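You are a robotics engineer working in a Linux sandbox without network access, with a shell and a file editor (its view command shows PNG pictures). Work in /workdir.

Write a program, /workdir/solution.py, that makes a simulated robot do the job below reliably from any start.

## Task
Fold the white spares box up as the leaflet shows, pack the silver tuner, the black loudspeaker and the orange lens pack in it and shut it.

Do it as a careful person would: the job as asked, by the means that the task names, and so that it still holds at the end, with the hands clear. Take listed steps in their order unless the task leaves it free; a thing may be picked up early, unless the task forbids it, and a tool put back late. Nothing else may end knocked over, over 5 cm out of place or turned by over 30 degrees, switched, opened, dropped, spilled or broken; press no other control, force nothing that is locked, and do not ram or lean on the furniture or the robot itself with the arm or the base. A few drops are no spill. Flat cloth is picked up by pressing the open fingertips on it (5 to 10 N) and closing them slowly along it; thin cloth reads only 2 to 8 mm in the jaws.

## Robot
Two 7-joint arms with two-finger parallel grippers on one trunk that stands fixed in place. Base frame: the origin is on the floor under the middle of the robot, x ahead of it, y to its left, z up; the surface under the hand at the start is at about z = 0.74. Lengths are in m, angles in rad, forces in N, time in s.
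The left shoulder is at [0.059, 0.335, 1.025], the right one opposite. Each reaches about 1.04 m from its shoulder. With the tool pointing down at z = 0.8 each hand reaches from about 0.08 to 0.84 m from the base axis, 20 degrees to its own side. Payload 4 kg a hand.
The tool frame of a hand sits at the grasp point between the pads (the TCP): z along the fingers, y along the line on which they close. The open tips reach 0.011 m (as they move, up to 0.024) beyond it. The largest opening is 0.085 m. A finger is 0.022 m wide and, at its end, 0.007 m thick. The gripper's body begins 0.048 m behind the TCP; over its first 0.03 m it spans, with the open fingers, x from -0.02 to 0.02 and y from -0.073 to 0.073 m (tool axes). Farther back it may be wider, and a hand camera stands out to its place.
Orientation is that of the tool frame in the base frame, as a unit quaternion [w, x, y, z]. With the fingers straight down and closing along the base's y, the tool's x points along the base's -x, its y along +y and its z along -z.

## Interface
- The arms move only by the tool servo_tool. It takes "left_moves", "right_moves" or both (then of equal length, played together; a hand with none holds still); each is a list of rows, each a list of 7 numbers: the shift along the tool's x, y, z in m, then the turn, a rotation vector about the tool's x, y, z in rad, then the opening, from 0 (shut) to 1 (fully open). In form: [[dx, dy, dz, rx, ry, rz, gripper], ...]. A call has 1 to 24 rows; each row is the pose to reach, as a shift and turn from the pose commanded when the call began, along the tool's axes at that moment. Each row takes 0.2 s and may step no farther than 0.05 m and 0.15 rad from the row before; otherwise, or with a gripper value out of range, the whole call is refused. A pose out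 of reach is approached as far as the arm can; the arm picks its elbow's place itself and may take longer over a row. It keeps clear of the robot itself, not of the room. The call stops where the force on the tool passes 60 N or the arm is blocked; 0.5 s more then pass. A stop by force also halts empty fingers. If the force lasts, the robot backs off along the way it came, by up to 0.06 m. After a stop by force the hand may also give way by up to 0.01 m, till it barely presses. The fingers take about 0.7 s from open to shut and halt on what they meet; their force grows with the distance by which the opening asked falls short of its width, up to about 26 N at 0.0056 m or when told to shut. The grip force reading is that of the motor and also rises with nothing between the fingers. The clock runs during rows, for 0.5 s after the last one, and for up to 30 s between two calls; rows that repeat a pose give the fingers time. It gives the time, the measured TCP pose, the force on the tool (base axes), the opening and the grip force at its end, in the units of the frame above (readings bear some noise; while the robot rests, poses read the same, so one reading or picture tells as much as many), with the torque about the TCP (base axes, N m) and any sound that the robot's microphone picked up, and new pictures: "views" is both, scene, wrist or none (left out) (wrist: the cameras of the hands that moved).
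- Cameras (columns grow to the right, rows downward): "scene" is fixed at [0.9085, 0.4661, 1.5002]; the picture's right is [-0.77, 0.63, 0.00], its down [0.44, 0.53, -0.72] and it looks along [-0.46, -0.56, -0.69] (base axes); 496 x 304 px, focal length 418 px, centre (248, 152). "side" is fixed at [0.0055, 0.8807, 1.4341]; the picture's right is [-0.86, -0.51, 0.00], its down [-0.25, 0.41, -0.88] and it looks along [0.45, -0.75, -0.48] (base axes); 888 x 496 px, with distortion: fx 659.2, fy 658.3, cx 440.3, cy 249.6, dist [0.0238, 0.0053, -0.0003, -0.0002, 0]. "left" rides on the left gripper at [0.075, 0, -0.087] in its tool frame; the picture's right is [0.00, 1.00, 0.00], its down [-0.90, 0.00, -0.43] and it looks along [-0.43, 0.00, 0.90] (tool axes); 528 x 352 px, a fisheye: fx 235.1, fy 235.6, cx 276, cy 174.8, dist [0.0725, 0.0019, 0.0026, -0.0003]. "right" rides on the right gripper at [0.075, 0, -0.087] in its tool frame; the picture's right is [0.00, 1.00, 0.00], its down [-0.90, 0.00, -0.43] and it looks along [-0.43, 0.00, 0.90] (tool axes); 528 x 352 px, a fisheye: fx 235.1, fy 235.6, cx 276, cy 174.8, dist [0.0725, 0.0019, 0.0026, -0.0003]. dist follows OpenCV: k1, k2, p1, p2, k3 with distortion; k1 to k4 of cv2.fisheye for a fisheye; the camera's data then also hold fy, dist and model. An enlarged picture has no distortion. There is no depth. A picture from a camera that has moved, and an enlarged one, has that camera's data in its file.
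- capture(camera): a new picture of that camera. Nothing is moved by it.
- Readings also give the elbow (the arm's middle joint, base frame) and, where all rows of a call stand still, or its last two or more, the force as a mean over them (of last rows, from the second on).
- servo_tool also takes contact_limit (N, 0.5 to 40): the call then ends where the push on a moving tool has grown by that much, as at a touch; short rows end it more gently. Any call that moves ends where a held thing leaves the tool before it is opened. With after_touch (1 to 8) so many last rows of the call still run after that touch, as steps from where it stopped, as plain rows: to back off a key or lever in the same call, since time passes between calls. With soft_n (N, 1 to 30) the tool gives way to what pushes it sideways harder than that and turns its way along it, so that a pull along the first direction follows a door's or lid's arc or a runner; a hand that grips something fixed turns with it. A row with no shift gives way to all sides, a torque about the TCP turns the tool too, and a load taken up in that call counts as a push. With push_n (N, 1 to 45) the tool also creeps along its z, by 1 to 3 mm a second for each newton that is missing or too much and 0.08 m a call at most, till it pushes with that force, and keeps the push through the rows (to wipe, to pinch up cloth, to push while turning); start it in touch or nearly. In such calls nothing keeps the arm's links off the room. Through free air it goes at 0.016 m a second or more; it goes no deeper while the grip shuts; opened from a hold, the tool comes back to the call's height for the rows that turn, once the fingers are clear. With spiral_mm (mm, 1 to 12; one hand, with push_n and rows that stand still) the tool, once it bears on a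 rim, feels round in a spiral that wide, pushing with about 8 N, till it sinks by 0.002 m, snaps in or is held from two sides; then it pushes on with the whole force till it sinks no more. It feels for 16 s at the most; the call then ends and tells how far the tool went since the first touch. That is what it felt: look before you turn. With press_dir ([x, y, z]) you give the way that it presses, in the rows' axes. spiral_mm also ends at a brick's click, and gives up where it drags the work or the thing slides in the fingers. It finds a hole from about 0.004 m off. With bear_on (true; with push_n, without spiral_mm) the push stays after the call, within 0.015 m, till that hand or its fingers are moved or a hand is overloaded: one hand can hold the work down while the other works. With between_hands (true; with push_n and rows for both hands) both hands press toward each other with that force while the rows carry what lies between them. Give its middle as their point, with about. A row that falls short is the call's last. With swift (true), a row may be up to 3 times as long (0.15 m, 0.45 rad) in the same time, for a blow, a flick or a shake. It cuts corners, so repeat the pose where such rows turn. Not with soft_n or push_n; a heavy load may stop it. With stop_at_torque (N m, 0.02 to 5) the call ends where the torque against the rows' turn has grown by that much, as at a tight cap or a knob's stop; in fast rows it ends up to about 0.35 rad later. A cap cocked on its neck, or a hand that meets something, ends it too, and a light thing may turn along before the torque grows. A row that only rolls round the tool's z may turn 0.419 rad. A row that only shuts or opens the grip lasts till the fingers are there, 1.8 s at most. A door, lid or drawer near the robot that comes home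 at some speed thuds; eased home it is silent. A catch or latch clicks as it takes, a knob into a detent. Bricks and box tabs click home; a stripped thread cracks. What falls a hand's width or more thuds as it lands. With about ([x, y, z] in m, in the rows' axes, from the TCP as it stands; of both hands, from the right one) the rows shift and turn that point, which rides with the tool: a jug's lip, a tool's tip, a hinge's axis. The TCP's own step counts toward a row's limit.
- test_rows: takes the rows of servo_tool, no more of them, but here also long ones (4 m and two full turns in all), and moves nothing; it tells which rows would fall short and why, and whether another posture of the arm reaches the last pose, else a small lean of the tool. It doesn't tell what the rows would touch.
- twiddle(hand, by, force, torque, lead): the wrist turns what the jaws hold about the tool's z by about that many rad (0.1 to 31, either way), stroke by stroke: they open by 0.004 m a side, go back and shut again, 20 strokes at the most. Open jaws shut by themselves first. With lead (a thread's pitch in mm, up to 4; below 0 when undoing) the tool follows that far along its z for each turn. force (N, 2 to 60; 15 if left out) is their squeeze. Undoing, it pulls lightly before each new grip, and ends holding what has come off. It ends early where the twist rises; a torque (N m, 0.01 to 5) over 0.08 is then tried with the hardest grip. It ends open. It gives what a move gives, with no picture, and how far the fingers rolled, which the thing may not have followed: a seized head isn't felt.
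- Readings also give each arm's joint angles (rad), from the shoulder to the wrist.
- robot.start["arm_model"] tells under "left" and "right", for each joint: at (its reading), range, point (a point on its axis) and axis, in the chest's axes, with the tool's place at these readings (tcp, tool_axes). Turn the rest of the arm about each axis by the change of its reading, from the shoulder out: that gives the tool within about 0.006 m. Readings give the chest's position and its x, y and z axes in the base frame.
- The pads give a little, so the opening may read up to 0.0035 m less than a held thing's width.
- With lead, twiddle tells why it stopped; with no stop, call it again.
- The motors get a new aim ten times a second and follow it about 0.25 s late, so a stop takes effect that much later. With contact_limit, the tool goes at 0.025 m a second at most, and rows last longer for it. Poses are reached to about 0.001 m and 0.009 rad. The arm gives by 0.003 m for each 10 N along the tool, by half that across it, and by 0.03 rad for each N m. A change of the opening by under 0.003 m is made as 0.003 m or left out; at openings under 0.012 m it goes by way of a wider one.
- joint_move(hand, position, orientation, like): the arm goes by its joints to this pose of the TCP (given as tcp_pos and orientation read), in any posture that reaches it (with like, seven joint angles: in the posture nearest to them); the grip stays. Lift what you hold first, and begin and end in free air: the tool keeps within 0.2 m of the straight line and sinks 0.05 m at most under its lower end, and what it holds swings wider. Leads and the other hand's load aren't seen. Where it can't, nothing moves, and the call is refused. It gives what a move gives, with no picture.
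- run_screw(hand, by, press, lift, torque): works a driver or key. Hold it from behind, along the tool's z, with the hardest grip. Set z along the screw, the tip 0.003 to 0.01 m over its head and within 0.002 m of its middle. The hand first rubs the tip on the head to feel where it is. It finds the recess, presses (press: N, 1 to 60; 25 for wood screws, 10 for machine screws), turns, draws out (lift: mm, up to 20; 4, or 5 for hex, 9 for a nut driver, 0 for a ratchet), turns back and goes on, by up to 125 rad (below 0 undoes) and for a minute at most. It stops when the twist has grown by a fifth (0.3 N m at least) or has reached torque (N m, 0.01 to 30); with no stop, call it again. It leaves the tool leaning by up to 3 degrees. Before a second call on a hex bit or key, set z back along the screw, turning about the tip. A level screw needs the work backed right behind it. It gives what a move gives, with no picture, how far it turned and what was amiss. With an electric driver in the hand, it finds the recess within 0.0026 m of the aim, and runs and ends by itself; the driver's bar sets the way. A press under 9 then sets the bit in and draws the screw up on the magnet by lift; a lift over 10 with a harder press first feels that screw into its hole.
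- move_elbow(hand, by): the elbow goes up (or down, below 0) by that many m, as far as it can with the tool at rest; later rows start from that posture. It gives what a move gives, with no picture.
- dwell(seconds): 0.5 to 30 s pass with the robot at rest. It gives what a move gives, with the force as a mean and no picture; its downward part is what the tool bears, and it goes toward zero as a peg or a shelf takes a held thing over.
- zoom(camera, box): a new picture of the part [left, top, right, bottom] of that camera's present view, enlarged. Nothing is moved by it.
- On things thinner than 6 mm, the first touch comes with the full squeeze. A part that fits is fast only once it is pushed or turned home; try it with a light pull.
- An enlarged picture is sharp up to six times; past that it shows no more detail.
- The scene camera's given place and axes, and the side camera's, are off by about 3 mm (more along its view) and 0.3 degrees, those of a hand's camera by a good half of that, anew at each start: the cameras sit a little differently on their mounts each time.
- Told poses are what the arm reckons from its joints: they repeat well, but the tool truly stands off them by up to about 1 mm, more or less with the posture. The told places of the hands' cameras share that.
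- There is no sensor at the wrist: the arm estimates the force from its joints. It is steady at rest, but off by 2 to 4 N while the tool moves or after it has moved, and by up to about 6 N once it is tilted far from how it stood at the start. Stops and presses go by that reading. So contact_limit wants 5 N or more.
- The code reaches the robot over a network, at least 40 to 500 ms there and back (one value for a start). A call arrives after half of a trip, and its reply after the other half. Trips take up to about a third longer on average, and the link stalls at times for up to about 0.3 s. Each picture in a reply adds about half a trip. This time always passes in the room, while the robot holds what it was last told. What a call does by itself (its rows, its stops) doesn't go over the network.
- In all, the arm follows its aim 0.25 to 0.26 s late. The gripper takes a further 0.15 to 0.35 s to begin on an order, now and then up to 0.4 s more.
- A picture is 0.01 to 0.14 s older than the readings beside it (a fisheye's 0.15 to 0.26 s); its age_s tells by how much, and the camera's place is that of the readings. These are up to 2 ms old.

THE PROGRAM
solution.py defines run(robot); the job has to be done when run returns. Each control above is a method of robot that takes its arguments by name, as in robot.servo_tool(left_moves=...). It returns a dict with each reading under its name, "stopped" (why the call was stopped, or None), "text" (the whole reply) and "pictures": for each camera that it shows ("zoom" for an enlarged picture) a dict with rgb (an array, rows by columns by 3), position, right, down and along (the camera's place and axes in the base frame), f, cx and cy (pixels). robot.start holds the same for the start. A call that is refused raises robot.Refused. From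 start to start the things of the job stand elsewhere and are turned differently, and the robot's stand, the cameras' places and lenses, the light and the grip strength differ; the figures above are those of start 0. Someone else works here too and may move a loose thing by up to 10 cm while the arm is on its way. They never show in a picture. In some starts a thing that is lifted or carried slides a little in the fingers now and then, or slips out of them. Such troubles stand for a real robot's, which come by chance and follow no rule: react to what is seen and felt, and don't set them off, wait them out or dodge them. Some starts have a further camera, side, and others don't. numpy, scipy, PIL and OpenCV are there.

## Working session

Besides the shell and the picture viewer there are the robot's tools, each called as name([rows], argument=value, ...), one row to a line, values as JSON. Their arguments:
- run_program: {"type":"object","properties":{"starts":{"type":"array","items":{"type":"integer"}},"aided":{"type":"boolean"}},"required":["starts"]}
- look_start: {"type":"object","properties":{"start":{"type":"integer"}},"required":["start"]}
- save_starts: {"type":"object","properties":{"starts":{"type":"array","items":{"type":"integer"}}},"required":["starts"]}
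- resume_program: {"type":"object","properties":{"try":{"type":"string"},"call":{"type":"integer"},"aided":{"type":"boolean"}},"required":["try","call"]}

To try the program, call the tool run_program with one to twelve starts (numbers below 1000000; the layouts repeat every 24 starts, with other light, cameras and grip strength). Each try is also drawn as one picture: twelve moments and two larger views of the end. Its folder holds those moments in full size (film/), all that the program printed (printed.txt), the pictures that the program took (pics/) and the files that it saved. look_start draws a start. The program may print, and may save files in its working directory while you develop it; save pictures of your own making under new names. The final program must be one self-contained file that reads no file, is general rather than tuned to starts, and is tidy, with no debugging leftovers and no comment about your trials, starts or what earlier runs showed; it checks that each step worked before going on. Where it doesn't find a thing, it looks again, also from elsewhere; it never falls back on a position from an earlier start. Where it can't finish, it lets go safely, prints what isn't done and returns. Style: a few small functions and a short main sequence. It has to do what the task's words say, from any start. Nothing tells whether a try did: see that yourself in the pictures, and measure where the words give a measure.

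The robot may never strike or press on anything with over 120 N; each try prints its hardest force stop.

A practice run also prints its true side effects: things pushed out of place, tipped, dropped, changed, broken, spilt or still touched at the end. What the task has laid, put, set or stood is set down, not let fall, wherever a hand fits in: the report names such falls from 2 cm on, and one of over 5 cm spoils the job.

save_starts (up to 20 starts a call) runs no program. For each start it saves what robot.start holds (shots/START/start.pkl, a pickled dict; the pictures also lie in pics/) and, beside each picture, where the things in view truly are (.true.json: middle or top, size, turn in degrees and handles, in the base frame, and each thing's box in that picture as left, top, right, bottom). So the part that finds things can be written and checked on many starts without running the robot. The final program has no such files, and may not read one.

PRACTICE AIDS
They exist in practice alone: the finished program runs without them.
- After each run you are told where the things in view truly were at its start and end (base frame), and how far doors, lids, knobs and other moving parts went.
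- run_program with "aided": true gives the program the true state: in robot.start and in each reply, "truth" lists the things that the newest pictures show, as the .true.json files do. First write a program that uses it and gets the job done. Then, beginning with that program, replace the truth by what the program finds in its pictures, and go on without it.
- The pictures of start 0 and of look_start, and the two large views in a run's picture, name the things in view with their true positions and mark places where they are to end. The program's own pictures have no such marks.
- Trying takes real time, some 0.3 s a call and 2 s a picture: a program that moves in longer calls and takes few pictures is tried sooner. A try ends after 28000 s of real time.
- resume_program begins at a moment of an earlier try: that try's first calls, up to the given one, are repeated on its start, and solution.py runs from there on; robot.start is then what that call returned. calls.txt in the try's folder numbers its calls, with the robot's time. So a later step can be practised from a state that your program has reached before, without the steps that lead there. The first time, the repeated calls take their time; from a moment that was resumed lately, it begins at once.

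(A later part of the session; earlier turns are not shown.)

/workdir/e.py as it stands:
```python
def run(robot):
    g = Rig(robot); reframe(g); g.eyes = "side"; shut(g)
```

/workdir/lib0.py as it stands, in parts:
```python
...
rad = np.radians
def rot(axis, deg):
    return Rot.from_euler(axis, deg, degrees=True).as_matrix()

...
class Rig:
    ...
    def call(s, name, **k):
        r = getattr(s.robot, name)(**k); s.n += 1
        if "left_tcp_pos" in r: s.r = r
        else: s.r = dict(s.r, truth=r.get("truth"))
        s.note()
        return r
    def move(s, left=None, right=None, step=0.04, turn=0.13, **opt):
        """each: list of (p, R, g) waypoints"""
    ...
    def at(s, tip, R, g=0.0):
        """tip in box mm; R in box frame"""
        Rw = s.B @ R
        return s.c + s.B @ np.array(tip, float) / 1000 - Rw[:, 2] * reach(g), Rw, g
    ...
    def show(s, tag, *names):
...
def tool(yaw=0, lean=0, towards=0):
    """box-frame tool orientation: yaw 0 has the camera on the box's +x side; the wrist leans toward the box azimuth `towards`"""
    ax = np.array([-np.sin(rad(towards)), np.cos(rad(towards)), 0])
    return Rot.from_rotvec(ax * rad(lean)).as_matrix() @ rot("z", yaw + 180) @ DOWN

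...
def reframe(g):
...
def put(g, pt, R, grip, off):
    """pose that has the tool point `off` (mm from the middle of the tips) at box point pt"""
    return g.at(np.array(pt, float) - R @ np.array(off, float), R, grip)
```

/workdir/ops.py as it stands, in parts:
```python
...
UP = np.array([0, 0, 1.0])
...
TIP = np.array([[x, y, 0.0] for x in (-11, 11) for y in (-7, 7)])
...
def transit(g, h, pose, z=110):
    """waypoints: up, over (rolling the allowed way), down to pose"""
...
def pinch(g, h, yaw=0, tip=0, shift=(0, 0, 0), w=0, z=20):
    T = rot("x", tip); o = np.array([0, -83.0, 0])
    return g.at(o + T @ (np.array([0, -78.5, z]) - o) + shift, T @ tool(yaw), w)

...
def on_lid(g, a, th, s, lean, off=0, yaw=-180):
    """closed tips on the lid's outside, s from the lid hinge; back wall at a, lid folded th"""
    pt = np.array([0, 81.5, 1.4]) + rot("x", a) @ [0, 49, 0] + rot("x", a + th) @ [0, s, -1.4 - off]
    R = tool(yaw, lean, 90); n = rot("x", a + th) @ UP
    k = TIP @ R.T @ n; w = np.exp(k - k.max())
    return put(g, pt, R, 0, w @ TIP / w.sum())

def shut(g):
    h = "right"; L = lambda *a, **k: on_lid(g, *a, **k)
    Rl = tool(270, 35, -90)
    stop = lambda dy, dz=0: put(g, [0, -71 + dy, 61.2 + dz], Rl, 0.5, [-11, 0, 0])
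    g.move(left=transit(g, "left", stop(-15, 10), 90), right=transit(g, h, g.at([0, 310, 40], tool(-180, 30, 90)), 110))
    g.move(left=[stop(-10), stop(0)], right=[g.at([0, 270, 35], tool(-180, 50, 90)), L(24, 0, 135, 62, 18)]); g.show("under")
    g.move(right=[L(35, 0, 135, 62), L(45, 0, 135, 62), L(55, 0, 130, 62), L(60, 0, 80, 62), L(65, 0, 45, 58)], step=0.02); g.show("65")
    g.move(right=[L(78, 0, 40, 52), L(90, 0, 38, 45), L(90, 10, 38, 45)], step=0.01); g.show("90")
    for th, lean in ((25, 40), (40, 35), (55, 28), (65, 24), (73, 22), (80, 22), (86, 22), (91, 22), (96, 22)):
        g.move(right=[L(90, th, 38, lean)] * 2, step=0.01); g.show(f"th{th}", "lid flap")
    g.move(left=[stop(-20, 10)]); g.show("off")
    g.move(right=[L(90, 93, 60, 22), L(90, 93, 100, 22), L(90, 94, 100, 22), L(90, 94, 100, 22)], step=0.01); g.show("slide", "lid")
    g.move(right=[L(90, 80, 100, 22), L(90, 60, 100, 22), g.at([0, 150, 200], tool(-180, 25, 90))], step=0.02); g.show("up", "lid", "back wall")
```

resume_program(try="054_start0", call=142, aided=true)

```text
start 0: the program ran to its end; ended at 301 s after 33 calls; force stops 0; side effects: none; picture: runs/055_start0/film.png
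truly, at the start (base frame, m): white spares box middle [0.559, -0.215, 0.741], turned -179.0 degrees; silver tuner middle [0.513, 0.183, 0.748], turned 106.0 degrees; white spares box inside top [0.559, -0.217, 0.743], turned -179.0 degrees; black loudspeaker middle [0.691, 0.078, 0.749], turned -34.0 degrees; orange lens pack middle [0.531, 0.071, 0.75], turned 28.0 degrees; white spares box right back ear middle [0.45, -0.323, 0.741], turned to 0.0 degrees (shut 90.0, open 0.0); white spares box right side middle [0.448, -0.217, 0.741], turned to 0.0 degrees (shut 90.0, open 0.0); white spares box back wall middle [0.561, -0.321, 0.741], turned to -0.0 degrees (shut 90.0, open 0.0); white spares box right lid wing middle [0.462, -0.428, 0.741], turned to 0.0 degrees (shut 90.0, open 0.0); black panel frame middle [0.516, 0.365, 0.744], turned -90.0 degrees; white spares box lid middle [0.563, -0.422, 0.741], turned to 0.0 degrees (shut 90.0, open 0.0); white spares box right front ear middle [0.446, -0.11, 0.741], turned to -0.0 degrees (shut 90.0, open 0.0); white spares box front wall middle [0.557, -0.109, 0.741], turned to -0.0 degrees (shut 90.0, open 0.0); white spares box left back ear middle [0.672, -0.319, 0.741], turned to 0.0 degrees (shut 90.0, open 0.0); white spares box left side middle [0.67, -0.213, 0.741], turned to 0.0 degrees (shut 90.0, open 0.0); small diffuser middle [0.696, 0.355, 0.761], turned -90.0 degrees
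truly, at the end (base frame, m): white spares box middle [0.526, -0.004, 0.741], turned -177.0 degrees; silver tuner middle [0.513, 0.183, 0.748], turned 106.0 degrees; white spares box inside top [0.526, -0.005, 0.743], turned -177.0 degrees; black loudspeaker middle [0.691, 0.078, 0.749], turned -34.0 degrees; orange lens pack middle [0.534, 0.1, 0.75], turned 3.0 degrees; white spares box wall top middle [0.522, 0.075, 0.791], turned to 86.8 degrees (shut 90.0, open 0.0); white spares box inner wall middle [0.522, 0.071, 0.767], turned to 92.3 degrees (shut 90.0, open 0.0); white spares box front wall middle [0.522, 0.078, 0.766], turned to 89.4 degrees (shut 90.0, open 0.0); white spares box left side middle [0.612, 0.001, 0.766], turned to 89.9 degrees (shut 90.0, open 0.0); white spares box right side middle [0.44, -0.008, 0.766], turned to 89.9 degrees (shut 90.0, open 0.0); white spares box right front ear middle [0.465, 0.072, 0.766], turned to 89.6 degrees (shut 90.0, open 0.0); white spares box left back ear middle [0.589, -0.079, 0.766], turned to 88.7 degrees (shut 90.0, open 0.0); white spares box right back ear middle [0.472, -0.086, 0.766], turned to 87.3 degrees (shut 90.0, open 0.0); white spares box back wall middle [0.532, -0.101, 0.76], turned to 49.1 degrees (shut 90.0, open 0.0); white spares box lid middle [0.533, -0.125, 0.855], turned to 35.3 degrees (shut 90.0, open 0.0); white spares box left lid wing middle [0.611, -0.102, 0.86], turned to 97.2 degrees (shut 90.0, open 0.0)
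truly, parts that move: white spares box right back ear turns from 90 (shut) to 0 (open) degrees: 0 at the start, 0 to 96.1 on the way, 87.3 at the end; white spares box right side turns from 90 (shut) to 0 (open) degrees: 0 at the start, 0 to 90 on the way, 89.9 at the end; white spares box back wall turns from 90 (shut) to 0 (open) degrees: -0 at the start, -0 to 90.8 on the way, 49.1 at the end; white spares box right lid wing turns from 90 (shut) to 0 (open) degrees: 0 at the start, 0 to 168.4 on the way, 100.4 at the end; white spares box lid turns from 90 (shut) to 0 (open) degrees: 0 at the start, -0.9 to 66.8 on the way, 35.3 at the end; white spares box right front ear turns from 90 (shut) to 0 (open) degrees: -0 at the start, -0 to 90 on the way, 89.6 at the end; white spares box front wall turns from 90 (shut) to 0 (open) degrees: -0 at the start, -0 to 90.5 on the way, 89.4 at the end; white spares box left back ear turns from 90 (shut) to 0 (open) degrees: 0 at the start, 0 to 96.2 on the way, 88.7 at the end
[5] 279s under: L[-0.1, -79.8, 55.3] F[-1, 1, -1] R[0.1, 261.8, 52.8] F[-1, 2, 0] box[0, 0, 1] y-178 t0 LF=88 LLW=97 RLW=100 BW=24 LS=90 RS=90 WT=87 IW=92 FW=89 RFE=90 
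[7] 282s 65: L[0.2, -80.2, 56.3] F[-1, 0, 1] R[0.0, 126.2, 80.1] F[-1, 0, -2] box[0, -7, 2] y-178 t0 L=4 BW=60 LBE=88 RBE=88 
[9] 284s 90: L[0.2, -80.4, 56.1] F[-1, 0, 1] R[-0.2, 82.3, 83.5] F[-1, 1, 1] box[-1, -7, 1] y-178 t0 BW=86 RBE=89 
[11] 285s th25: L[0.3, -80.6, 56.1] F[-1, -1, 1] R[-0.4, 73.1, 82.0] F[-1, 5, 0] box[-1, -7, 2] y-178 t0 LF=88 L=9 BW=90 LBE=90 
[13] 287s th40: L[-0.3, -80.7, 56.3] F[-1, -1, 2] R[-1.0, 65.2, 78.4] F[-1, 5, 2] box[-1, -8, 1] y-178 t0 LF=88 L=21 
[15] 288s th55: L[-0.5, -80.4, 57.6] F[-1, -1, 2] R[-0.5, 56.2, 73.3] F[0, 3, 4] box[-1, -10, 1] y-178 t0 LF=88 L=38 
[17] 289s th65: L[-0.6, -80.5, 58.0] F[-1, -1, 3] R[-0.3, 50.0, 69.0] F[-3, 5, 1] box[-1, -11, 1] y-178 t0 LF=88 L=51 
[19] 290s th73: L[-0.6, -80.5, 57.9] F[-1, -1, 3] R[-0.0, 43.5, 66.1] F[-1, 4, 3] box[-1, -11, 1] y-178 t0 LF=88 L=61 
[21] 291s th80: L[-0.5, -81.3, 57.7] F[-1, -2, 3] R[-0.7, 42.3, 65.2] F[-1, 7, 9] box[-1, -11, 1] y-178 t0 LF=88 L=63 
[23] 292s th86: L[-0.6, -81.7, 57.6] F[-1, -2, 3] R[-0.9, 42.0, 65.0] F[1, 9, 16] box[-1, -11, 1] y-178 t0 LF=87 LBE=92 RBE=92 
[25] 293s th91: L[-0.5, -82.3, 57.5] F[-1, -3, 2] R[-1.1, 41.7, 64.9] F[3, 10, 21] box[-1, -11, 1] y-178 t0 LF=87 
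[27] 294s th96: L[-0.7, -82.5, 57.5] F[-1, -3, 2] R[-1.0, 41.6, 64.7] F[4, 11, 27] box[-1, -12, 1] y-178 t0 LF=87 LBE=94 RBE=94 
[29] 295s off: L[0.5, -102.9, 62.7] F[-2, -2, -5] R[-2.2, 39.0, 62.9] F[3, 8, 22] box[-2, -14, 1] y-177 t0 LF=56 L=67 
[31] 298s slide: L[-1.6, -107.1, 63.9] F[-2, -10, -5] R[-5.9, -14.6, 64.2] F[1, 19, 29] box[-5, -67, 1] y-177 t0 LF=145 L=64 LBE=96 RBE=96 
[33] 301s up: L[0.3, -100.4, 65.3] F[-1, 0, -1] R[-0.3, 149.8, 201.3] F[2, -1, -1] box[1, -104, 1] y-177 t0 L=35 BW=49 LBE=89 RBE=87
```

```bash
cd /workdir; python3 - <<'EOF'
s=open('/workdir/ops.py').read()
i=s.index('def shut(g)')
s=s[:i]+'''def shut(g):
    h = "right"; L = lambda *a, **k: on_lid(g, *a, **k)
    Rl = tool(270, 40, -90)
    stop = lambda y, z=42: put(g, [0, y, z], Rl, 0.5, [-11, 0, 0])
    g.move(left=transit(g, "left", stop(-100), 90), right=transit(g, h, g.at([0, 310, 40], tool(-180, 30, 90)), 110))
    g.move(left=[stop(-81)], right=[g.at([0, 270, 35], tool(-180, 50, 90)), L(24, 0, 135, 62, 18)]); g.show("under")
    g.move(right=[L(35, 0, 135, 62), L(45, 0, 135, 62), L(55, 0, 130, 62), L(60, 0, 80, 62), L(65, 0, 45, 58)], step=0.02); g.show("65")
    g.move(right=[L(78, 0, 40, 52), L(90, 0, 40, 45), L(90, 10, 40, 45)], step=0.01); g.show("90")
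    for th, sd, lean in ((25, 45, 40), (40, 55, 35), (55, 70, 30), (66, 85, 30), (70, 90, 30)):
        g.move(right=[L(90, th, sd, lean)] * 2, step=0.01); g.show(f"th{th}", "lid flap")
    g.move(left=[stop(-100, 45), stop(-100, 82)]); g.show("left up")
    g.move(left=[stop(-66, 80)] * 2, step=0.01); g.show("push", "lid flap")
    for th in (75, 80):
        g.move(right=[L(90, th, 90, 30)] * 2, left=[stop(-66, 80 - (th - 70) * 1.3)] * 2, step=0.01); g.show(f"th{th}", "lid flap")
    g.move(left=[stop(-90, 70), stop(-150, 90)]); g.show("off", "lid flap")
    g.move(right=[L(90, 86, 110, 22), L(90, 90, 135, 15), L(90, 90, 135, 15)], step=0.01); g.show("slide", "lid", "lid flap")
    g.move(right=[L(90, 96, 137, 15)] * 2, step=0.01); g.show("press", "lid", "lid flap")
    g.move(right=[L(90, 80, 135, 15), L(90, 60, 135, 22), g.at([0, 150, 200], tool(-180, 25, 90))], step=0.02); g.show("up", "lid", "back wall")
'''
open('/workdir/ops.py','w').write(s)
EOF
cat lib0.py ops.py e.py > solution.py
```

```text
(no output)
```

resume_program(try="054_start0", call=142, aided=true)

```text
start 0: the program ran to its end; ended at 304 s after 35 calls; force stops 0; side effects: none; picture: runs/056_start0/film.png
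truly, at the start (base frame, m): white spares box middle [0.559, -0.215, 0.741], turned -179.0 degrees; silver tuner middle [0.513, 0.183, 0.748], turned 106.0 degrees; white spares box inside top [0.559, -0.217, 0.743], turned -179.0 degrees; black loudspeaker middle [0.691, 0.078, 0.749], turned -34.0 degrees; orange lens pack middle [0.531, 0.071, 0.75], turned 28.0 degrees; white spares box right back ear middle [0.45, -0.323, 0.741], turned to 0.0 degrees (shut 90.0, open 0.0); white spares box right side middle [0.448, -0.217, 0.741], turned to 0.0 degrees (shut 90.0, open 0.0); white spares box back wall middle [0.561, -0.321, 0.741], turned to -0.0 degrees (shut 90.0, open 0.0); white spares box right lid wing middle [0.462, -0.428, 0.741], turned to 0.0 degrees (shut 90.0, open 0.0); black panel frame middle [0.516, 0.365, 0.744], turned -90.0 degrees; white spares box lid middle [0.563, -0.422, 0.741], turned to 0.0 degrees (shut 90.0, open 0.0); white spares box right front ear middle [0.446, -0.11, 0.741], turned to -0.0 degrees (shut 90.0, open 0.0); white spares box front wall middle [0.557, -0.109, 0.741], turned to -0.0 degrees (shut 90.0, open 0.0); white spares box left back ear middle [0.672, -0.319, 0.741], turned to 0.0 degrees (shut 90.0, open 0.0); white spares box left side middle [0.67, -0.213, 0.741], turned to 0.0 degrees (shut 90.0, open 0.0); small diffuser middle [0.696, 0.355, 0.761], turned -90.0 degrees
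truly, at the end (base frame, m): white spares box middle [0.529, -0.066, 0.741], turned -177.0 degrees; silver tuner middle [0.513, 0.183, 0.748], turned 106.0 degrees; white spares box inside top [0.529, -0.068, 0.743], turned -177.0 degrees; black loudspeaker middle [0.691, 0.078, 0.749], turned -34.0 degrees; orange lens pack middle [0.531, 0.071, 0.75], turned 28.0 degrees; white spares box wall top middle [0.525, 0.013, 0.791], turned to 86.8 degrees (shut 90.0, open 0.0); white spares box front wall middle [0.525, 0.016, 0.766], turned to 89.4 degrees (shut 90.0, open 0.0); white spares box inner wall middle [0.525, 0.009, 0.767], turned to 92.4 degrees (shut 90.0, open 0.0); white spares box lid flap middle [0.532, -0.121, 0.924], turned to 88.3 degrees (shut 90.0, open 0.0); white spares box lid middle [0.534, -0.159, 0.854], turned to 52.0 degrees (shut 90.0, open 0.0); white spares box left side middle [0.616, -0.061, 0.766], turned to 90.0 degrees (shut 90.0, open 0.0); white spares box right side middle [0.443, -0.07, 0.766], turned to 89.9 degrees (shut 90.0, open 0.0); white spares box right lid wing middle [0.455, -0.145, 0.853], turned to 100.3 degrees (shut 90.0, open 0.0); white spares box left lid wing middle [0.613, -0.136, 0.853], turned to 97.2 degrees (shut 90.0, open 0.0); white spares box back wall middle [0.534, -0.163, 0.761], turned to 51.9 degrees (shut 90.0, open 0.0); white spares box left back ear middle [0.592, -0.142, 0.766], turned to 88.4 degrees (shut 90.0, open 0.0)
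truly, parts that move: white spares box right back ear turns from 90 (shut) to 0 (open) degrees: 0 at the start, 0 to 90.1 on the way, 90.1 at the end; white spares box right side turns from 90 (shut) to 0 (open) degrees: 0 at the start, 0 to 89.9 on the way, 89.9 at the end; white spares box back wall turns from 90 (shut) to 0 (open) degrees: -0 at the start, -0 to 90.5 on the way, 51.9 at the end; white spares box right lid wing turns from 90 (shut) to 0 (open) degrees: 0 at the start, 0 to 100.5 on the way, 100.3 at the end; white spares box lid turns from 90 (shut) to 0 (open) degrees: 0 at the start, -0.9 to 92 on the way, 52 at the end; white spares box right front ear turns from 90 (shut) to 0 (open) degrees: -0 at the start, -0 to -0 on the way, -0 at the end; white spares box front wall turns from 90 (shut) to 0 (open) degrees: -0 at the start, -0 to 90.5 on the way, 89.4 at the end; white spares box left back ear turns from 90 (shut) to 0 (open) degrees: 0 at the start, 0 to 90.1 on the way, 88.4 at the end
[5] 279s under: L[-0.3, -89.8, 35.7] F[-2, 0, -2] R[-1.0, 261.8, 53.6] F[-1, 1, -1] box[0, 1, 1] y-178 t0 LF=88 LLW=97 RLW=100 BW=24 LBE=88 LS=90 RS=90 WT=87 IW=92 FW=89 
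[7] 282s 65: L[-0.3, -90.0, 35.8] F[-2, -1, -2] R[-0.2, 127.2, 80.5] F[-1, 2, -2] box[0, 1, 2] y-178 t0 L=4 BW=63 RBE=88 
[9] 284s 90: L[-0.3, -90.2, 35.7] F[-2, -2, -2] R[-0.2, 81.8, 85.9] F[0, 3, -2] box[0, 0, 2] y-178 t0 L=6 BW=90 LBE=90 RBE=90 
[11] 285s th25: L[-0.1, -91.4, 35.7] F[-2, -3, -1] R[-0.6, 71.4, 88.7] F[0, 4, 0] box[0, -1, 4] y-177 t2 LF=88 L=16 
[13] 286s th40: L[0.0, -92.0, 35.2] F[-2, -3, -2] R[-0.3, 54.8, 90.5] F[-1, 5, -1] box[0, 1, 9] y-178 t5 LF=88 L=38 
[15] 288s th55: L[0.4, -89.7, 36.3] F[-2, -1, -2] R[-0.1, 28.9, 90.7] F[0, 2, 2] box[0, 0, 1] y-178 t0 LF=88 L=53 
[17] 289s th66: L[0.4, -89.7, 36.0] F[-2, -1, -2] R[0.6, 0.9, 89.4] F[-2, 1, 1] box[1, 0, 1] y-178 t0 LF=88 L=65 
[19] 290s th70: L[0.4, -89.4, 36.0] F[-2, 0, -2] R[0.0, -7.7, 86.1] F[-2, 2, 0] box[1, 1, 1] y-178 t0 LF=88 L=69 
[21] 292s left up: L[0.3, -109.0, 75.4] F[-2, 1, -2] R[0.2, -7.4, 85.8] F[-1, 2, 0] box[1, 1, 1] y-178 t0 
[23] 293s push: L[0.6, -74.4, 73.4] F[-1, 0, -2] R[0.2, -7.2, 85.9] F[-1, 3, 0] box[1, 1, 1] y-178 t0 LF=99 
[25] 294s th75: L[0.4, -75.0, 66.7] F[-2, -1, -3] R[-0.1, -10.0, 79.0] F[0, 3, 2] box[0, 1, 1] y-178 t0 LF=102 L=73 
[27] 295s th80: L[0.3, -75.6, 60.3] F[-2, -1, -3] R[-0.7, -12.0, 72.3] F[-1, 4, 5] box[0, 1, 1] y-178 t0 LF=104 L=78 
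[29] 297s off: L[0.1, -159.4, 83.9] F[-1, 0, -2] R[-0.2, -12.6, 71.1] F[-2, 2, 4] box[0, 0, 1] y-178 t0 LF=97 
[31] 299s slide: L[0.3, -158.9, 83.6] F[-1, 0, -2] R[-0.0, -59.6, 54.1] F[-1, 2, 0] box[1, -42, 1] y-177 t0 LF=92 L=89 
[33] 300s press: L[0.6, -158.8, 83.7] F[-1, 0, -2] R[-1.0, -60.5, 47.2] F[1, 3, 14] box[0, -42, 1] y-177 t0 LF=90 L=92 
[35] 304s up: L[0.3, -158.7, 83.5] F[-1, 0, -2] R[-0.5, 150.5, 200.9] F[-2, 0, -2] box[1, -42, 1] y-177 t0 L=52 BW=52 LBE=88
```

```bash
cd /workdir; cat > e.py <<'EOF'
def run(robot):
    g = Rig(robot); reframe(g); g.eyes = "side"
    p, R = g.cmd["right"]
    g.show("start", "lid", "back wall")
    for i in range(4): g.call("dwell", seconds=30)
    g.show("held", "lid", "back wall")
    for dz in (12, 20, 30, 45, 70, 110):
        g.move(right=[(p + [0, 0, dz / 1000], R, 0)] * 2); g.show(f"up{dz}", "lid", "back wall", "lid flap")
    g.move(right=[g.at([0, 200, 220], tool(-180, 25, 90))], step=0.02); g.show("up", "lid", "back wall")
    g.call("dwell", seconds=20); g.show("up", "lid", "back wall")
EOF
cat lib0.py ops.py e.py > solution.py
```

```text
(no output)
```

resume_program(try="056_start0", call=175, aided=true)

```text
start 0: the program ran to its end; ended at 453 s after 22 calls; force stops 0; side effects: none; picture: runs/057_start0/film.png
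truly, at the start (base frame, m): white spares box middle [0.559, -0.215, 0.741], turned -179.0 degrees; silver tuner middle [0.513, 0.183, 0.748], turned 106.0 degrees; white spares box inside top [0.559, -0.217, 0.743], turned -179.0 degrees; black loudspeaker middle [0.691, 0.078, 0.749], turned -34.0 degrees; orange lens pack middle [0.531, 0.071, 0.75], turned 28.0 degrees; white spares box right back ear middle [0.45, -0.323, 0.741], turned to 0.0 degrees (shut 90.0, open 0.0); white spares box right side middle [0.448, -0.217, 0.741], turned to 0.0 degrees (shut 90.0, open 0.0); white spares box back wall middle [0.561, -0.321, 0.741], turned to -0.0 degrees (shut 90.0, open 0.0); white spares box right lid wing middle [0.462, -0.428, 0.741], turned to 0.0 degrees (shut 90.0, open 0.0); black panel frame middle [0.516, 0.365, 0.744], turned -90.0 degrees; white spares box lid middle [0.563, -0.422, 0.741], turned to 0.0 degrees (shut 90.0, open 0.0); white spares box right front ear middle [0.446, -0.11, 0.741], turned to -0.0 degrees (shut 90.0, open 0.0); white spares box front wall middle [0.557, -0.109, 0.741], turned to -0.0 degrees (shut 90.0, open 0.0); white spares box left back ear middle [0.672, -0.319, 0.741], turned to 0.0 degrees (shut 90.0, open 0.0); white spares box left side middle [0.67, -0.213, 0.741], turned to 0.0 degrees (shut 90.0, open 0.0); small diffuser middle [0.696, 0.355, 0.761], turned -90.0 degrees
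truly, at the end (base frame, m): white spares box middle [0.53, -0.065, 0.741], turned -177.0 degrees; silver tuner middle [0.513, 0.183, 0.748], turned 106.0 degrees; white spares box inside top [0.53, -0.066, 0.743], turned -177.0 degrees; black loudspeaker middle [0.691, 0.078, 0.749], turned -34.0 degrees; orange lens pack middle [0.531, 0.071, 0.75], turned 28.0 degrees; white spares box wall top middle [0.526, 0.014, 0.791], turned to 86.7 degrees (shut 90.0, open 0.0); white spares box lid flap middle [0.526, 0.004, 0.796], turned to 91.8 degrees (shut 90.0, open 0.0); white spares box front wall middle [0.525, 0.017, 0.766], turned to 89.4 degrees (shut 90.0, open 0.0); white spares box inner wall middle [0.526, 0.01, 0.767], turned to 92.5 degrees (shut 90.0, open 0.0); white spares box lid middle [0.531, -0.073, 0.803], turned to 83.8 degrees (shut 90.0, open 0.0); white spares box left lid wing middle [0.61, -0.062, 0.785], turned to 97.1 degrees (shut 90.0, open 0.0); white spares box right lid wing middle [0.452, -0.072, 0.785], turned to 100.2 degrees (shut 90.0, open 0.0); white spares box left side middle [0.617, -0.059, 0.766], turned to 89.9 degrees (shut 90.0, open 0.0); white spares box right side middle [0.444, -0.07, 0.766], turned to 89.8 degrees (shut 90.0, open 0.0); white spares box back wall middle [0.535, -0.147, 0.766], turned to 86.6 degrees (shut 90.0, open 0.0); white spares box left back ear middle [0.594, -0.139, 0.766], turned to 89.4 degrees (shut 90.0, open 0.0)
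truly, parts that move: white spares box right back ear turns from 90 (shut) to 0 (open) degrees: 0 at the start, 0 to 90.1 on the way, 89.4 at the end; white spares box right side turns from 90 (shut) to 0 (open) degrees: 0 at the start, 0 to 89.9 on the way, 89.8 at the end; white spares box back wall turns from 90 (shut) to 0 (open) degrees: -0 at the start, -0 to 90.5 on the way, 86.6 at the end; white spares box right lid wing turns from 90 (shut) to 0 (open) degrees: 0 at the start, 0 to 100.5 on the way, 100.2 at the end; white spares box lid turns from 90 (shut) to 0 (open) degrees: 0 at the start, -0.9 to 92.2 on the way, 83.8 at the end; white spares box right front ear turns from 90 (shut) to 0 (open) degrees: -0 at the start, -0 to -0 on the way, -0 at the end; white spares box front wall turns from 90 (shut) to 0 (open) degrees: -0 at the start, -0 to 90.5 on the way, 89.4 at the end; white spares box left back ear turns from 90 (shut) to 0 (open) degrees: 0 at the start, 0 to 90.1 on the way, 89.4 at the end
[1] 300s start: L[-1.4, -116.5, 83.4] F[-1, 0, -2] R[-1.5, -18.3, 47.1] F[2, 3, 14] box[0, 0, 1] y-177 t0 L=92 WT=87 LF=90 IW=92 FW=89 LLW=97 RLW=100 LS=90 RS=90 BW=90 LBE=90 
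[6] 422s held: L[-1.5, -116.5, 83.4] F[-1, 0, -2] R[-3.0, -19.8, 47.2] F[-1, 1, 13] box[-1, -2, 1] y-177 t0 L=92 BW=90 
[8] 423s up12: L[-1.6, -116.5, 83.2] F[-1, 0, -2] R[-1.3, -18.7, 51.8] F[-2, 0, -1] box[0, -1, 1] y-177 t0 L=92 LF=88 BW=88 
[10] 424s up20: L[-1.6, -116.5, 83.2] F[-1, 0, -2] R[-1.0, -18.7, 59.7] F[-1, 0, -2] box[0, -1, 1] y-177 t0 L=89 LF=90 BW=87 
[12] 426s up30: L[-1.7, -116.5, 83.2] F[-1, 0, -2] R[-1.2, -19.1, 69.7] F[-3, 1, 0] box[0, -1, 1] y-177 t0 L=84 LF=92 BW=87 
[14] 427s up45: L[-1.7, -116.5, 83.2] F[-1, 0, -2] R[-0.5, -19.8, 83.8] F[-1, 0, -2] box[0, -1, 1] y-177 t0 L=84 LF=92 BW=87 
[16] 428s up70: L[-1.7, -116.5, 83.2] F[-1, 0, -2] R[-0.4, -19.4, 108.9] F[-2, 0, 0] box[0, -1, 1] y-177 t0 L=84 LF=92 BW=87 RBE=89 
[18] 429s up110: L[-1.7, -116.5, 83.2] F[-1, 0, -2] R[-1.1, -19.4, 148.6] F[-1, 0, -2] box[0, -1, 1] y-177 t0 L=84 LF=92 BW=87 
[20] 432s up: L[-1.7, -116.5, 83.2] F[-1, 0, -2] R[1.0, 198.7, 211.9] F[-2, -2, 0] box[0, -1, 1] y-177 t0 L=84 BW=87 
[22] 453s up: L[-1.7, -116.5, 83.2] F[-1, 0, -2] R[0.9, 198.6, 211.8] F[-2, -2, 0] box[0, -1, 1] y-177 t0 L=84 BW=87
```

```bash
cd /workdir; sed -i 's/range(4)/range(11)/; s/(12, 20, 30, 45, 70, 110)/(12, 25, 70)/; s/seconds=20/seconds=2/' e.py; cat lib0.py ops.py e.py > solution.py
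```

```text
(no output)
```

resume_program(try="056_start0", call=175, aided=true)

```text
start 0: the program ran to its end; ended at 646 s after 23 calls; force stops 0; side effects: none; picture: runs/058_start0/film.png
truly, at the start (base frame, m): white spares box middle [0.559, -0.215, 0.741], turned -179.0 degrees; silver tuner middle [0.513, 0.183, 0.748], turned 106.0 degrees; white spares box inside top [0.559, -0.217, 0.743], turned -179.0 degrees; black loudspeaker middle [0.691, 0.078, 0.749], turned -34.0 degrees; orange lens pack middle [0.531, 0.071, 0.75], turned 28.0 degrees; white spares box right back ear middle [0.45, -0.323, 0.741], turned to 0.0 degrees (shut 90.0, open 0.0); white spares box right side middle [0.448, -0.217, 0.741], turned to 0.0 degrees (shut 90.0, open 0.0); white spares box back wall middle [0.561, -0.321, 0.741], turned to -0.0 degrees (shut 90.0, open 0.0); white spares box right lid wing middle [0.462, -0.428, 0.741], turned to 0.0 degrees (shut 90.0, open 0.0); black panel frame middle [0.516, 0.365, 0.744], turned -90.0 degrees; white spares box lid middle [0.563, -0.422, 0.741], turned to 0.0 degrees (shut 90.0, open 0.0); white spares box right front ear middle [0.446, -0.11, 0.741], turned to -0.0 degrees (shut 90.0, open 0.0); white spares box front wall middle [0.557, -0.109, 0.741], turned to -0.0 degrees (shut 90.0, open 0.0); white spares box left back ear middle [0.672, -0.319, 0.741], turned to 0.0 degrees (shut 90.0, open 0.0); white spares box left side middle [0.67, -0.213, 0.741], turned to 0.0 degrees (shut 90.0, open 0.0); small diffuser middle [0.696, 0.355, 0.761], turned -90.0 degrees
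truly, at the end (base frame, m): white spares box middle [0.53, -0.063, 0.741], turned -177.0 degrees; silver tuner middle [0.513, 0.183, 0.748], turned 106.0 degrees; white spares box inside top [0.53, -0.065, 0.743], turned -177.0 degrees; black loudspeaker middle [0.691, 0.078, 0.749], turned -34.0 degrees; orange lens pack middle [0.531, 0.071, 0.75], turned 28.0 degrees; white spares box wall top middle [0.526, 0.015, 0.791], turned to 86.6 degrees (shut 90.0, open 0.0); white spares box front wall middle [0.526, 0.019, 0.766], turned to 89.4 degrees (shut 90.0, open 0.0); white spares box left side middle [0.617, -0.058, 0.766], turned to 89.8 degrees (shut 90.0, open 0.0); white spares box right side middle [0.444, -0.068, 0.766], turned to 89.7 degrees (shut 90.0, open 0.0); white spares box lid middle [0.535, -0.147, 0.852], turned to 57.5 degrees (shut 90.0, open 0.0); white spares box lid flap middle [0.533, -0.102, 0.918], turned to 88.3 degrees (shut 90.0, open 0.0); white spares box right lid wing middle [0.456, -0.134, 0.849], turned to 100.0 degrees (shut 90.0, open 0.0); white spares box left lid wing middle [0.614, -0.124, 0.849], turned to 96.9 degrees (shut 90.0, open 0.0); white spares box left back ear middle [0.594, -0.139, 0.766], turned to 88.4 degrees (shut 90.0, open 0.0); white spares box right back ear middle [0.476, -0.146, 0.766], turned to 87.4 degrees (shut 90.0, open 0.0); white spares box back wall middle [0.536, -0.16, 0.761], turned to 52.9 degrees (shut 90.0, open 0.0)
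truly, parts that move: white spares box right back ear turns from 90 (shut) to 0 (open) degrees: 0 at the start, 0 to 87.4 on the way, 87.4 at the end; white spares box right side turns from 90 (shut) to 0 (open) degrees: 0 at the start, 0 to 89.9 on the way, 89.7 at the end; white spares box back wall turns from 90 (shut) to 0 (open) degrees: -0 at the start, -0 to 90.5 on the way, 52.9 at the end; white spares box right lid wing turns from 90 (shut) to 0 (open) degrees: 0 at the start, 0 to 100.3 on the way, 100 at the end; white spares box lid turns from 90 (shut) to 0 (open) degrees: 0 at the start, 0 to 92.9 on the way, 57.5 at the end; white spares box right front ear turns from 90 (shut) to 0 (open) degrees: -0 at the start, -0 to -0 on the way, -0 at the end; white spares box front wall turns from 90 (shut) to 0 (open) degrees: -0 at the start, -0 to 89.4 on the way, 89.4 at the end; white spares box left back ear turns from 90 (shut) to 0 (open) degrees: 0 at the start, 0 to 90.1 on the way, 88.4 at the end
[1] 300s start: L[-1.5, -116.4, 83.4] F[-1, 0, -2] R[-1.6, -18.2, 47.1] F[2, 3, 14] L=92 WT=87 LF=90 IW=92 FW=89 LLW=97 RLW=100 LS=90 LFE=90 RS=90 BW=90 LBE=90 
[13] 636s held: L[-1.6, -116.4, 83.3] F[-1, 1, -2] R[-3.3, -20.1, 47.2] F[-2, 0, 13] L=92 BW=90 
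[15] 638s up12: L[-1.8, -116.4, 83.2] F[-1, 1, -2] R[-1.2, -19.4, 51.5] F[-1, 1, -1] L=93 LF=87 BW=88 
[17] 639s up25: L[-1.7, -116.4, 83.2] F[-1, 1, -2] R[-1.0, -19.2, 64.7] F[-1, -1, 0] box[-1, -1, 1] y-177 t0 L=86 LF=91 BW=87 
[19] 640s up70: L[-1.7, -116.4, 83.2] F[-1, 1, -2] R[-0.9, -18.8, 109.9] F[-3, 0, -2] box[-1, -2, 1] y-177 t0 L=67 LF=88 BW=84 
[21] 643s up: L[-1.8, -116.4, 83.2] F[-1, 1, -2] R[0.2, 198.9, 213.8] F[-3, -1, -2] box[-1, -2, 1] y-177 t0 L=58 LBE=88 
[23] 646s up: L[-1.7, -116.4, 83.2] F[-1, 0, -2] R[0.2, 198.6, 213.4] F[-3, -1, -2] box[-1, -2, 1] y-177 t0 L=58
```

```bash
cd /workdir
cat >> ops.py <<'EOF'

def tipped(t, pt):
    o = np.array([0, -83.0, 0])
    return o + rot("x", t) @ (np.array(pt, float) - o)

def lid_pt(t, a, th, x, s, w):
    return tipped(t, np.array([0, 81.5, 1.4]) + rot("x", a) @ [0, 49, 0] + rot("x", a + th) @ [x, s, w])

def lid_up(g, h="right", t=45):
    def P(a, lean, off=0):
        R = tool(-180, lean, 90); k = TIP @ R.T @ (rot("x", a + t) @ UP); w = np.exp(k - k.max())
        return put(g, lid_pt(t, a, 0, 0, 28, -1.4 - off), R, 0, w @ TIP / w.sum())
    g.move(**{h: transit(g, h, g.at([0, 350, 90], tool(-180, 15, 90)), 110)})
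    g.move(left=[pinch(g, "left", tip=k) for k in np.linspace(0, t, 5)[1:]], turn=0.1); g.show("tipped")
    g.move(**{h: [g.at([0, 220, 120], tool(-180, 55, 90)), P(0, 72, 22)]}); g.show("under")
    arc = [P(a, 72 - a * 0.65) for a in (0, 15, 30, 45, 60, 75, 93)]
    g.move(**{h: arc + arc[-1:]}, step=0.012); g.show("up")
    g.move(**{h: arc[:2:-1] + [P(45, 40, 60)]}); g.show("rel")

def wings(g, h="right", t=45, a=45, to=100):
    for sx, yaw in ((1, 0), (-1, -180)):
        W = lambda th, up=0, w=0: g.at(lid_pt(t, a, 0, sx * (82 + 31 * np.cos(rad(th))), 108 + up, 31 * np.sin(rad(th))), rot("x", t + a - 90) @ tool(yaw - sx * th), w)
        p, R, _ = W(0, 105, 0.8)
        g.move(**{h: transit(g, h, (p, R, 0.8), 380) + [W(0, 0, 0.8)]}); g.show("open")
        g.move(**{h: [W(0)] * 4}); g.show("pinch")
        g.move(**{h: [W(th) for th in np.linspace(0, to, 9)] + [W(to)]}); g.show("roll")
        g.move(**{h: [W(th) for th in np.linspace(to, 50, 4)] + [W(50, 0, 0.2)] * 3 + [W(50, 105, 0.2)]}); g.show("rel")

def flap(g, h="right", t=45, a=45, to=125):
    def W(t, a, th, up=0, w=0):
        r = 14 + up
        return g.at(lid_pt(t, a, 0, 0, 153.1 + r * np.cos(rad(th)), r * np.sin(rad(th))), rot("x", t + a + th - 90) @ tool(-180), w)
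    g.move(**{h: transit(g, h, W(t, a, 0, 50, 0.8), 380) + [W(t, a, 0, 0, 0.8)] + [W(t, a, 0)] * 4}); g.show("pinch")
    ks = np.linspace(0, 1, 8)[1:]
    g.move(left=[pinch(g, "left", tip=t * (1 - k)) for k in ks], **{h: [W(t * (1 - k), a - (a - 25) * k, 75 * k) for k in ks]}, turn=0.1); g.show("level")
    g.move(**{h: [W(0, 25 - 17 * k, 75 + (to - 75) * k) for k in ks] + [W(0, 8, to)]}); g.show("fold")
    g.move(**{h: [W(0, 8 + 22 * k, to - (to - 62) * k) for k in ks] + [W(0, 30, 62, 0, 0.25)] * 3 + [W(0, 30, 62, 60, 0.25)]}); g.show("rel")
EOF
cat > e.py <<'EOF'
def run(robot):
    g = Rig(robot); reframe(g); g.eyes = "side"
    lid_up(g); wings(g); flap(g)
    g.move(left=[pinch(g, "left", w=0.3)] * 3 + [pinch(g, "left", w=0.3, z=90)]); g.show("end", "back wall")
EOF
cat lib0.py ops.py e.py > solution.py
```

```text
(no output)
```

resume_program(try="039_start0", call=93, aided=true)

```text
start 0: the program crashed; ended at 213 s after 20 calls; force stops 0; side effects: sb box front is still touched; sb box inner is still touched; picture: runs/059_start0/film.png
truly, at the start (base frame, m): white spares box middle [0.559, -0.215, 0.741], turned -179.0 degrees; silver tuner middle [0.513, 0.183, 0.748], turned 106.0 degrees; white spares box inside top [0.559, -0.217, 0.743], turned -179.0 degrees; black loudspeaker middle [0.691, 0.078, 0.749], turned -34.0 degrees; orange lens pack middle [0.531, 0.071, 0.75], turned 28.0 degrees; white spares box right back ear middle [0.45, -0.323, 0.741], turned to 0.0 degrees (shut 90.0, open 0.0); white spares box right side middle [0.448, -0.217, 0.741], turned to 0.0 degrees (shut 90.0, open 0.0); white spares box back wall middle [0.561, -0.321, 0.741], turned to -0.0 degrees (shut 90.0, open 0.0);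 white spares box right lid wing middle [0.462, -0.428, 0.741], turned to 0.0 degrees (shut 90.0, open 0.0); black panel frame middle [0.516, 0.365, 0.744], turned -90.0 degrees; white spares box lid middle [0.563, -0.422, 0.741], turned to 0.0 degrees (shut 90.0, open 0.0); white spares box right front ear middle [0.446, -0.11, 0.741], turned to -0.0 degrees (shut 90.0, open 0.0); white spares box front wall middle [0.557, -0.109, 0.741], turned to -0.0 degrees (shut 90.0, open 0.0); white spares box left back ear middle [0.672, -0.319, 0.741], turned to 0.0 degrees (shut 90.0, open 0.0); white spares box left side middle [0.67, -0.213, 0.741], turned to 0.0 degrees (shut 90.0, open 0.0); small diffuser middle [0.696, 0.355, 0.761], turned -90.0 degrees
truly, at the end (base frame, m): white spares box middle [0.529, -0.082, 0.799], turned -178.0 degrees; silver tuner middle [0.513, 0.183, 0.748], turned 106.0 degrees; white spares box inside top [0.529, -0.083, 0.801], turned -178.0 degrees; black loudspeaker middle [0.691, 0.078, 0.749], turned -34.0 degrees; orange lens pack middle [0.531, 0.071, 0.75], turned 28.0 degrees; white spares box wall top middle [0.526, 0.008, 0.779], turned to 88.3 degrees (shut 90.0, open 0.0); white spares box inner wall middle [0.527, -0.011, 0.764], turned to 92.3 degrees (shut 90.0, open 0.0); white spares box front wall middle [0.527, -0.007, 0.759], turned to 89.5 degrees (shut 90.0, open 0.0); white spares box lid flap middle [0.531, -0.143, 1.078], turned to 0.0 degrees (shut 90.0, open 0.0); white spares box left side middle [0.615, -0.062, 0.817], turned to 90.0 degrees (shut 90.0, open 0.0); white spares box right side middle [0.442, -0.069, 0.816], turned to 90.0 degrees (shut 90.0, open 0.0); white spares box left lid wing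 middle [0.632, -0.139, 0.985], turned to 0.0 degrees (shut 90.0, open 0.0); white spares box left back ear middle [0.59, -0.119, 0.872], turned to 89.5 degrees (shut 90.0, open 0.0); white spares box right back ear middle [0.472, -0.124, 0.872], turned to 88.2 degrees (shut 90.0, open 0.0); white spares box back wall middle [0.531, -0.141, 0.881], turned to 44.4 degrees (shut 90.0, open 0.0); white spares box lid middle [0.531, -0.142, 0.982], turned to 0.7 degrees (shut 90.0, open 0.0)
truly, parts that move: white spares box right back ear turns from 90 (shut) to 0 (open) degrees: 0 at the start, 0 to 89.5 on the way, 88.2 at the end; white spares box right side turns from 90 (shut) to 0 (open) degrees: 0 at the start, 0 to 90 on the way, 90 at the end; white spares box back wall turns from 90 (shut) to 0 (open) degrees: -0 at the start, -2.2 to 89.2 on the way, 44.4 at the end; white spares box right lid wing turns from 90 (shut) to 0 (open) degrees: 0 at the start, 0 to 99.5 on the way, 50.2 at the end; white spares box lid turns from 90 (shut) to 0 (open) degrees: 0 at the start, -1 to 5.4 on the way, 0.7 at the end; white spares box right front ear turns from 90 (shut) to 0 (open) degrees: -0 at the start, -0 to -0 on the way, -0 at the end; white spares box front wall turns from 90 (shut) to 0 (open) degrees: -0 at the start, -0 to 90.5 on the way, 89.5 at the end; white spares box left back ear turns from 90 (shut) to 0 (open) degrees: 0 at the start, 0 to 89.6 on the way, 89.5 at the end
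[3] 180s tipped: L[0.2, -93.4, 18.0] F[-2, 1, -2] R[-1.0, 350.6, 89.9] F[-3, 0, 1] box[0, -25, 59] y-178 t45 WT=88 IW=92 FW=90 LS=90 RS=90 LBE=88 RBE=87 BW=-2 
[5] 182s under: L[-0.1, -93.9, 17.4] F[-3, 0, -1] R[-0.5, 105.2, 147.3] F[0, 0, -3] box[0, -26, 59] y-178 t44 
[7] 186s up: L[0.0, -93.9, 17.6] F[-1, -2, -2] R[0.6, -17.4, 167.4] F[-1, 2, 1] box[1, -27, 61] y-178 t46 L=5 RBE=90 BW=89 
[9] 189s rel: L[0.2, -93.6, 17.4] F[-2, 1, -2] R[0.2, 99.5, 189.1] F[-1, 0, 0] box[1, -26, 59] y-178 t45 L=1 BW=44 
[12] 197s open: L[0.2, -93.6, 17.4] F[-3, 0, -2] R[114.0, 32.5, 271.8] F[0, -1, -1] box[1, -26, 59] y-178 t45 
[14] 199s pinch: L[0.1, -93.7, 17.5] F[-3, 0, -2] R[114.0, 32.1, 272.8] F[0, -1, 0] box[1, -26, 59] y-178 t45 
[16] 203s roll: L[0.2, -93.8, 17.2] F[-3, 0, -2] R[77.5, 1.8, 272.5] F[1, -1, 2] box[0, -25, 59] y-178 t44 RLW=100 
[18] 207s rel: L[0.1, -93.6, 17.4] F[-2, 0, -2] R[102.9, 8.3, 377.7] F[-1, 1, -2] box[0, -25, 59] y-178 t44 RLW=50 
Traceback (most recent call last):
  File "solution.py", line 436, in run
    lid_up(g); wings(g); flap(g)
               ~~~~~^^^
  File "solution.py", line 420, in wings
    g.move(**{h: transit(g, h, (p, R, 0.8), 380) + [W(0, 0, 0.8)]}); g.show("open")
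    ~~~~~~^^^^^^^^^^^^^^^^^^^^^^^^^^^^^^^^^^^^^^^^^^^^^^^^^^^^^^^^^
  File "solution.py", line 75, in move
    if "out of reach" in r["text"] and s.strict: raise RuntimeError([l for l in r["text"].split("\n") if "out of reach" in l])
                                                 ^^^^^^^^^^^^^^^^^^^^^^^^^^^^^^^^^^^^^^^^^^^^^^^^^^^^^^^^^^^^^^^^^^^^^^^^^^^^^
RuntimeError: ['right hand out of reach, approached as far as the arm can: row 2 (row 2: joint 6 at its end (1 is at the shoulder); short by 0.012 m and 0.122 rad)']
```

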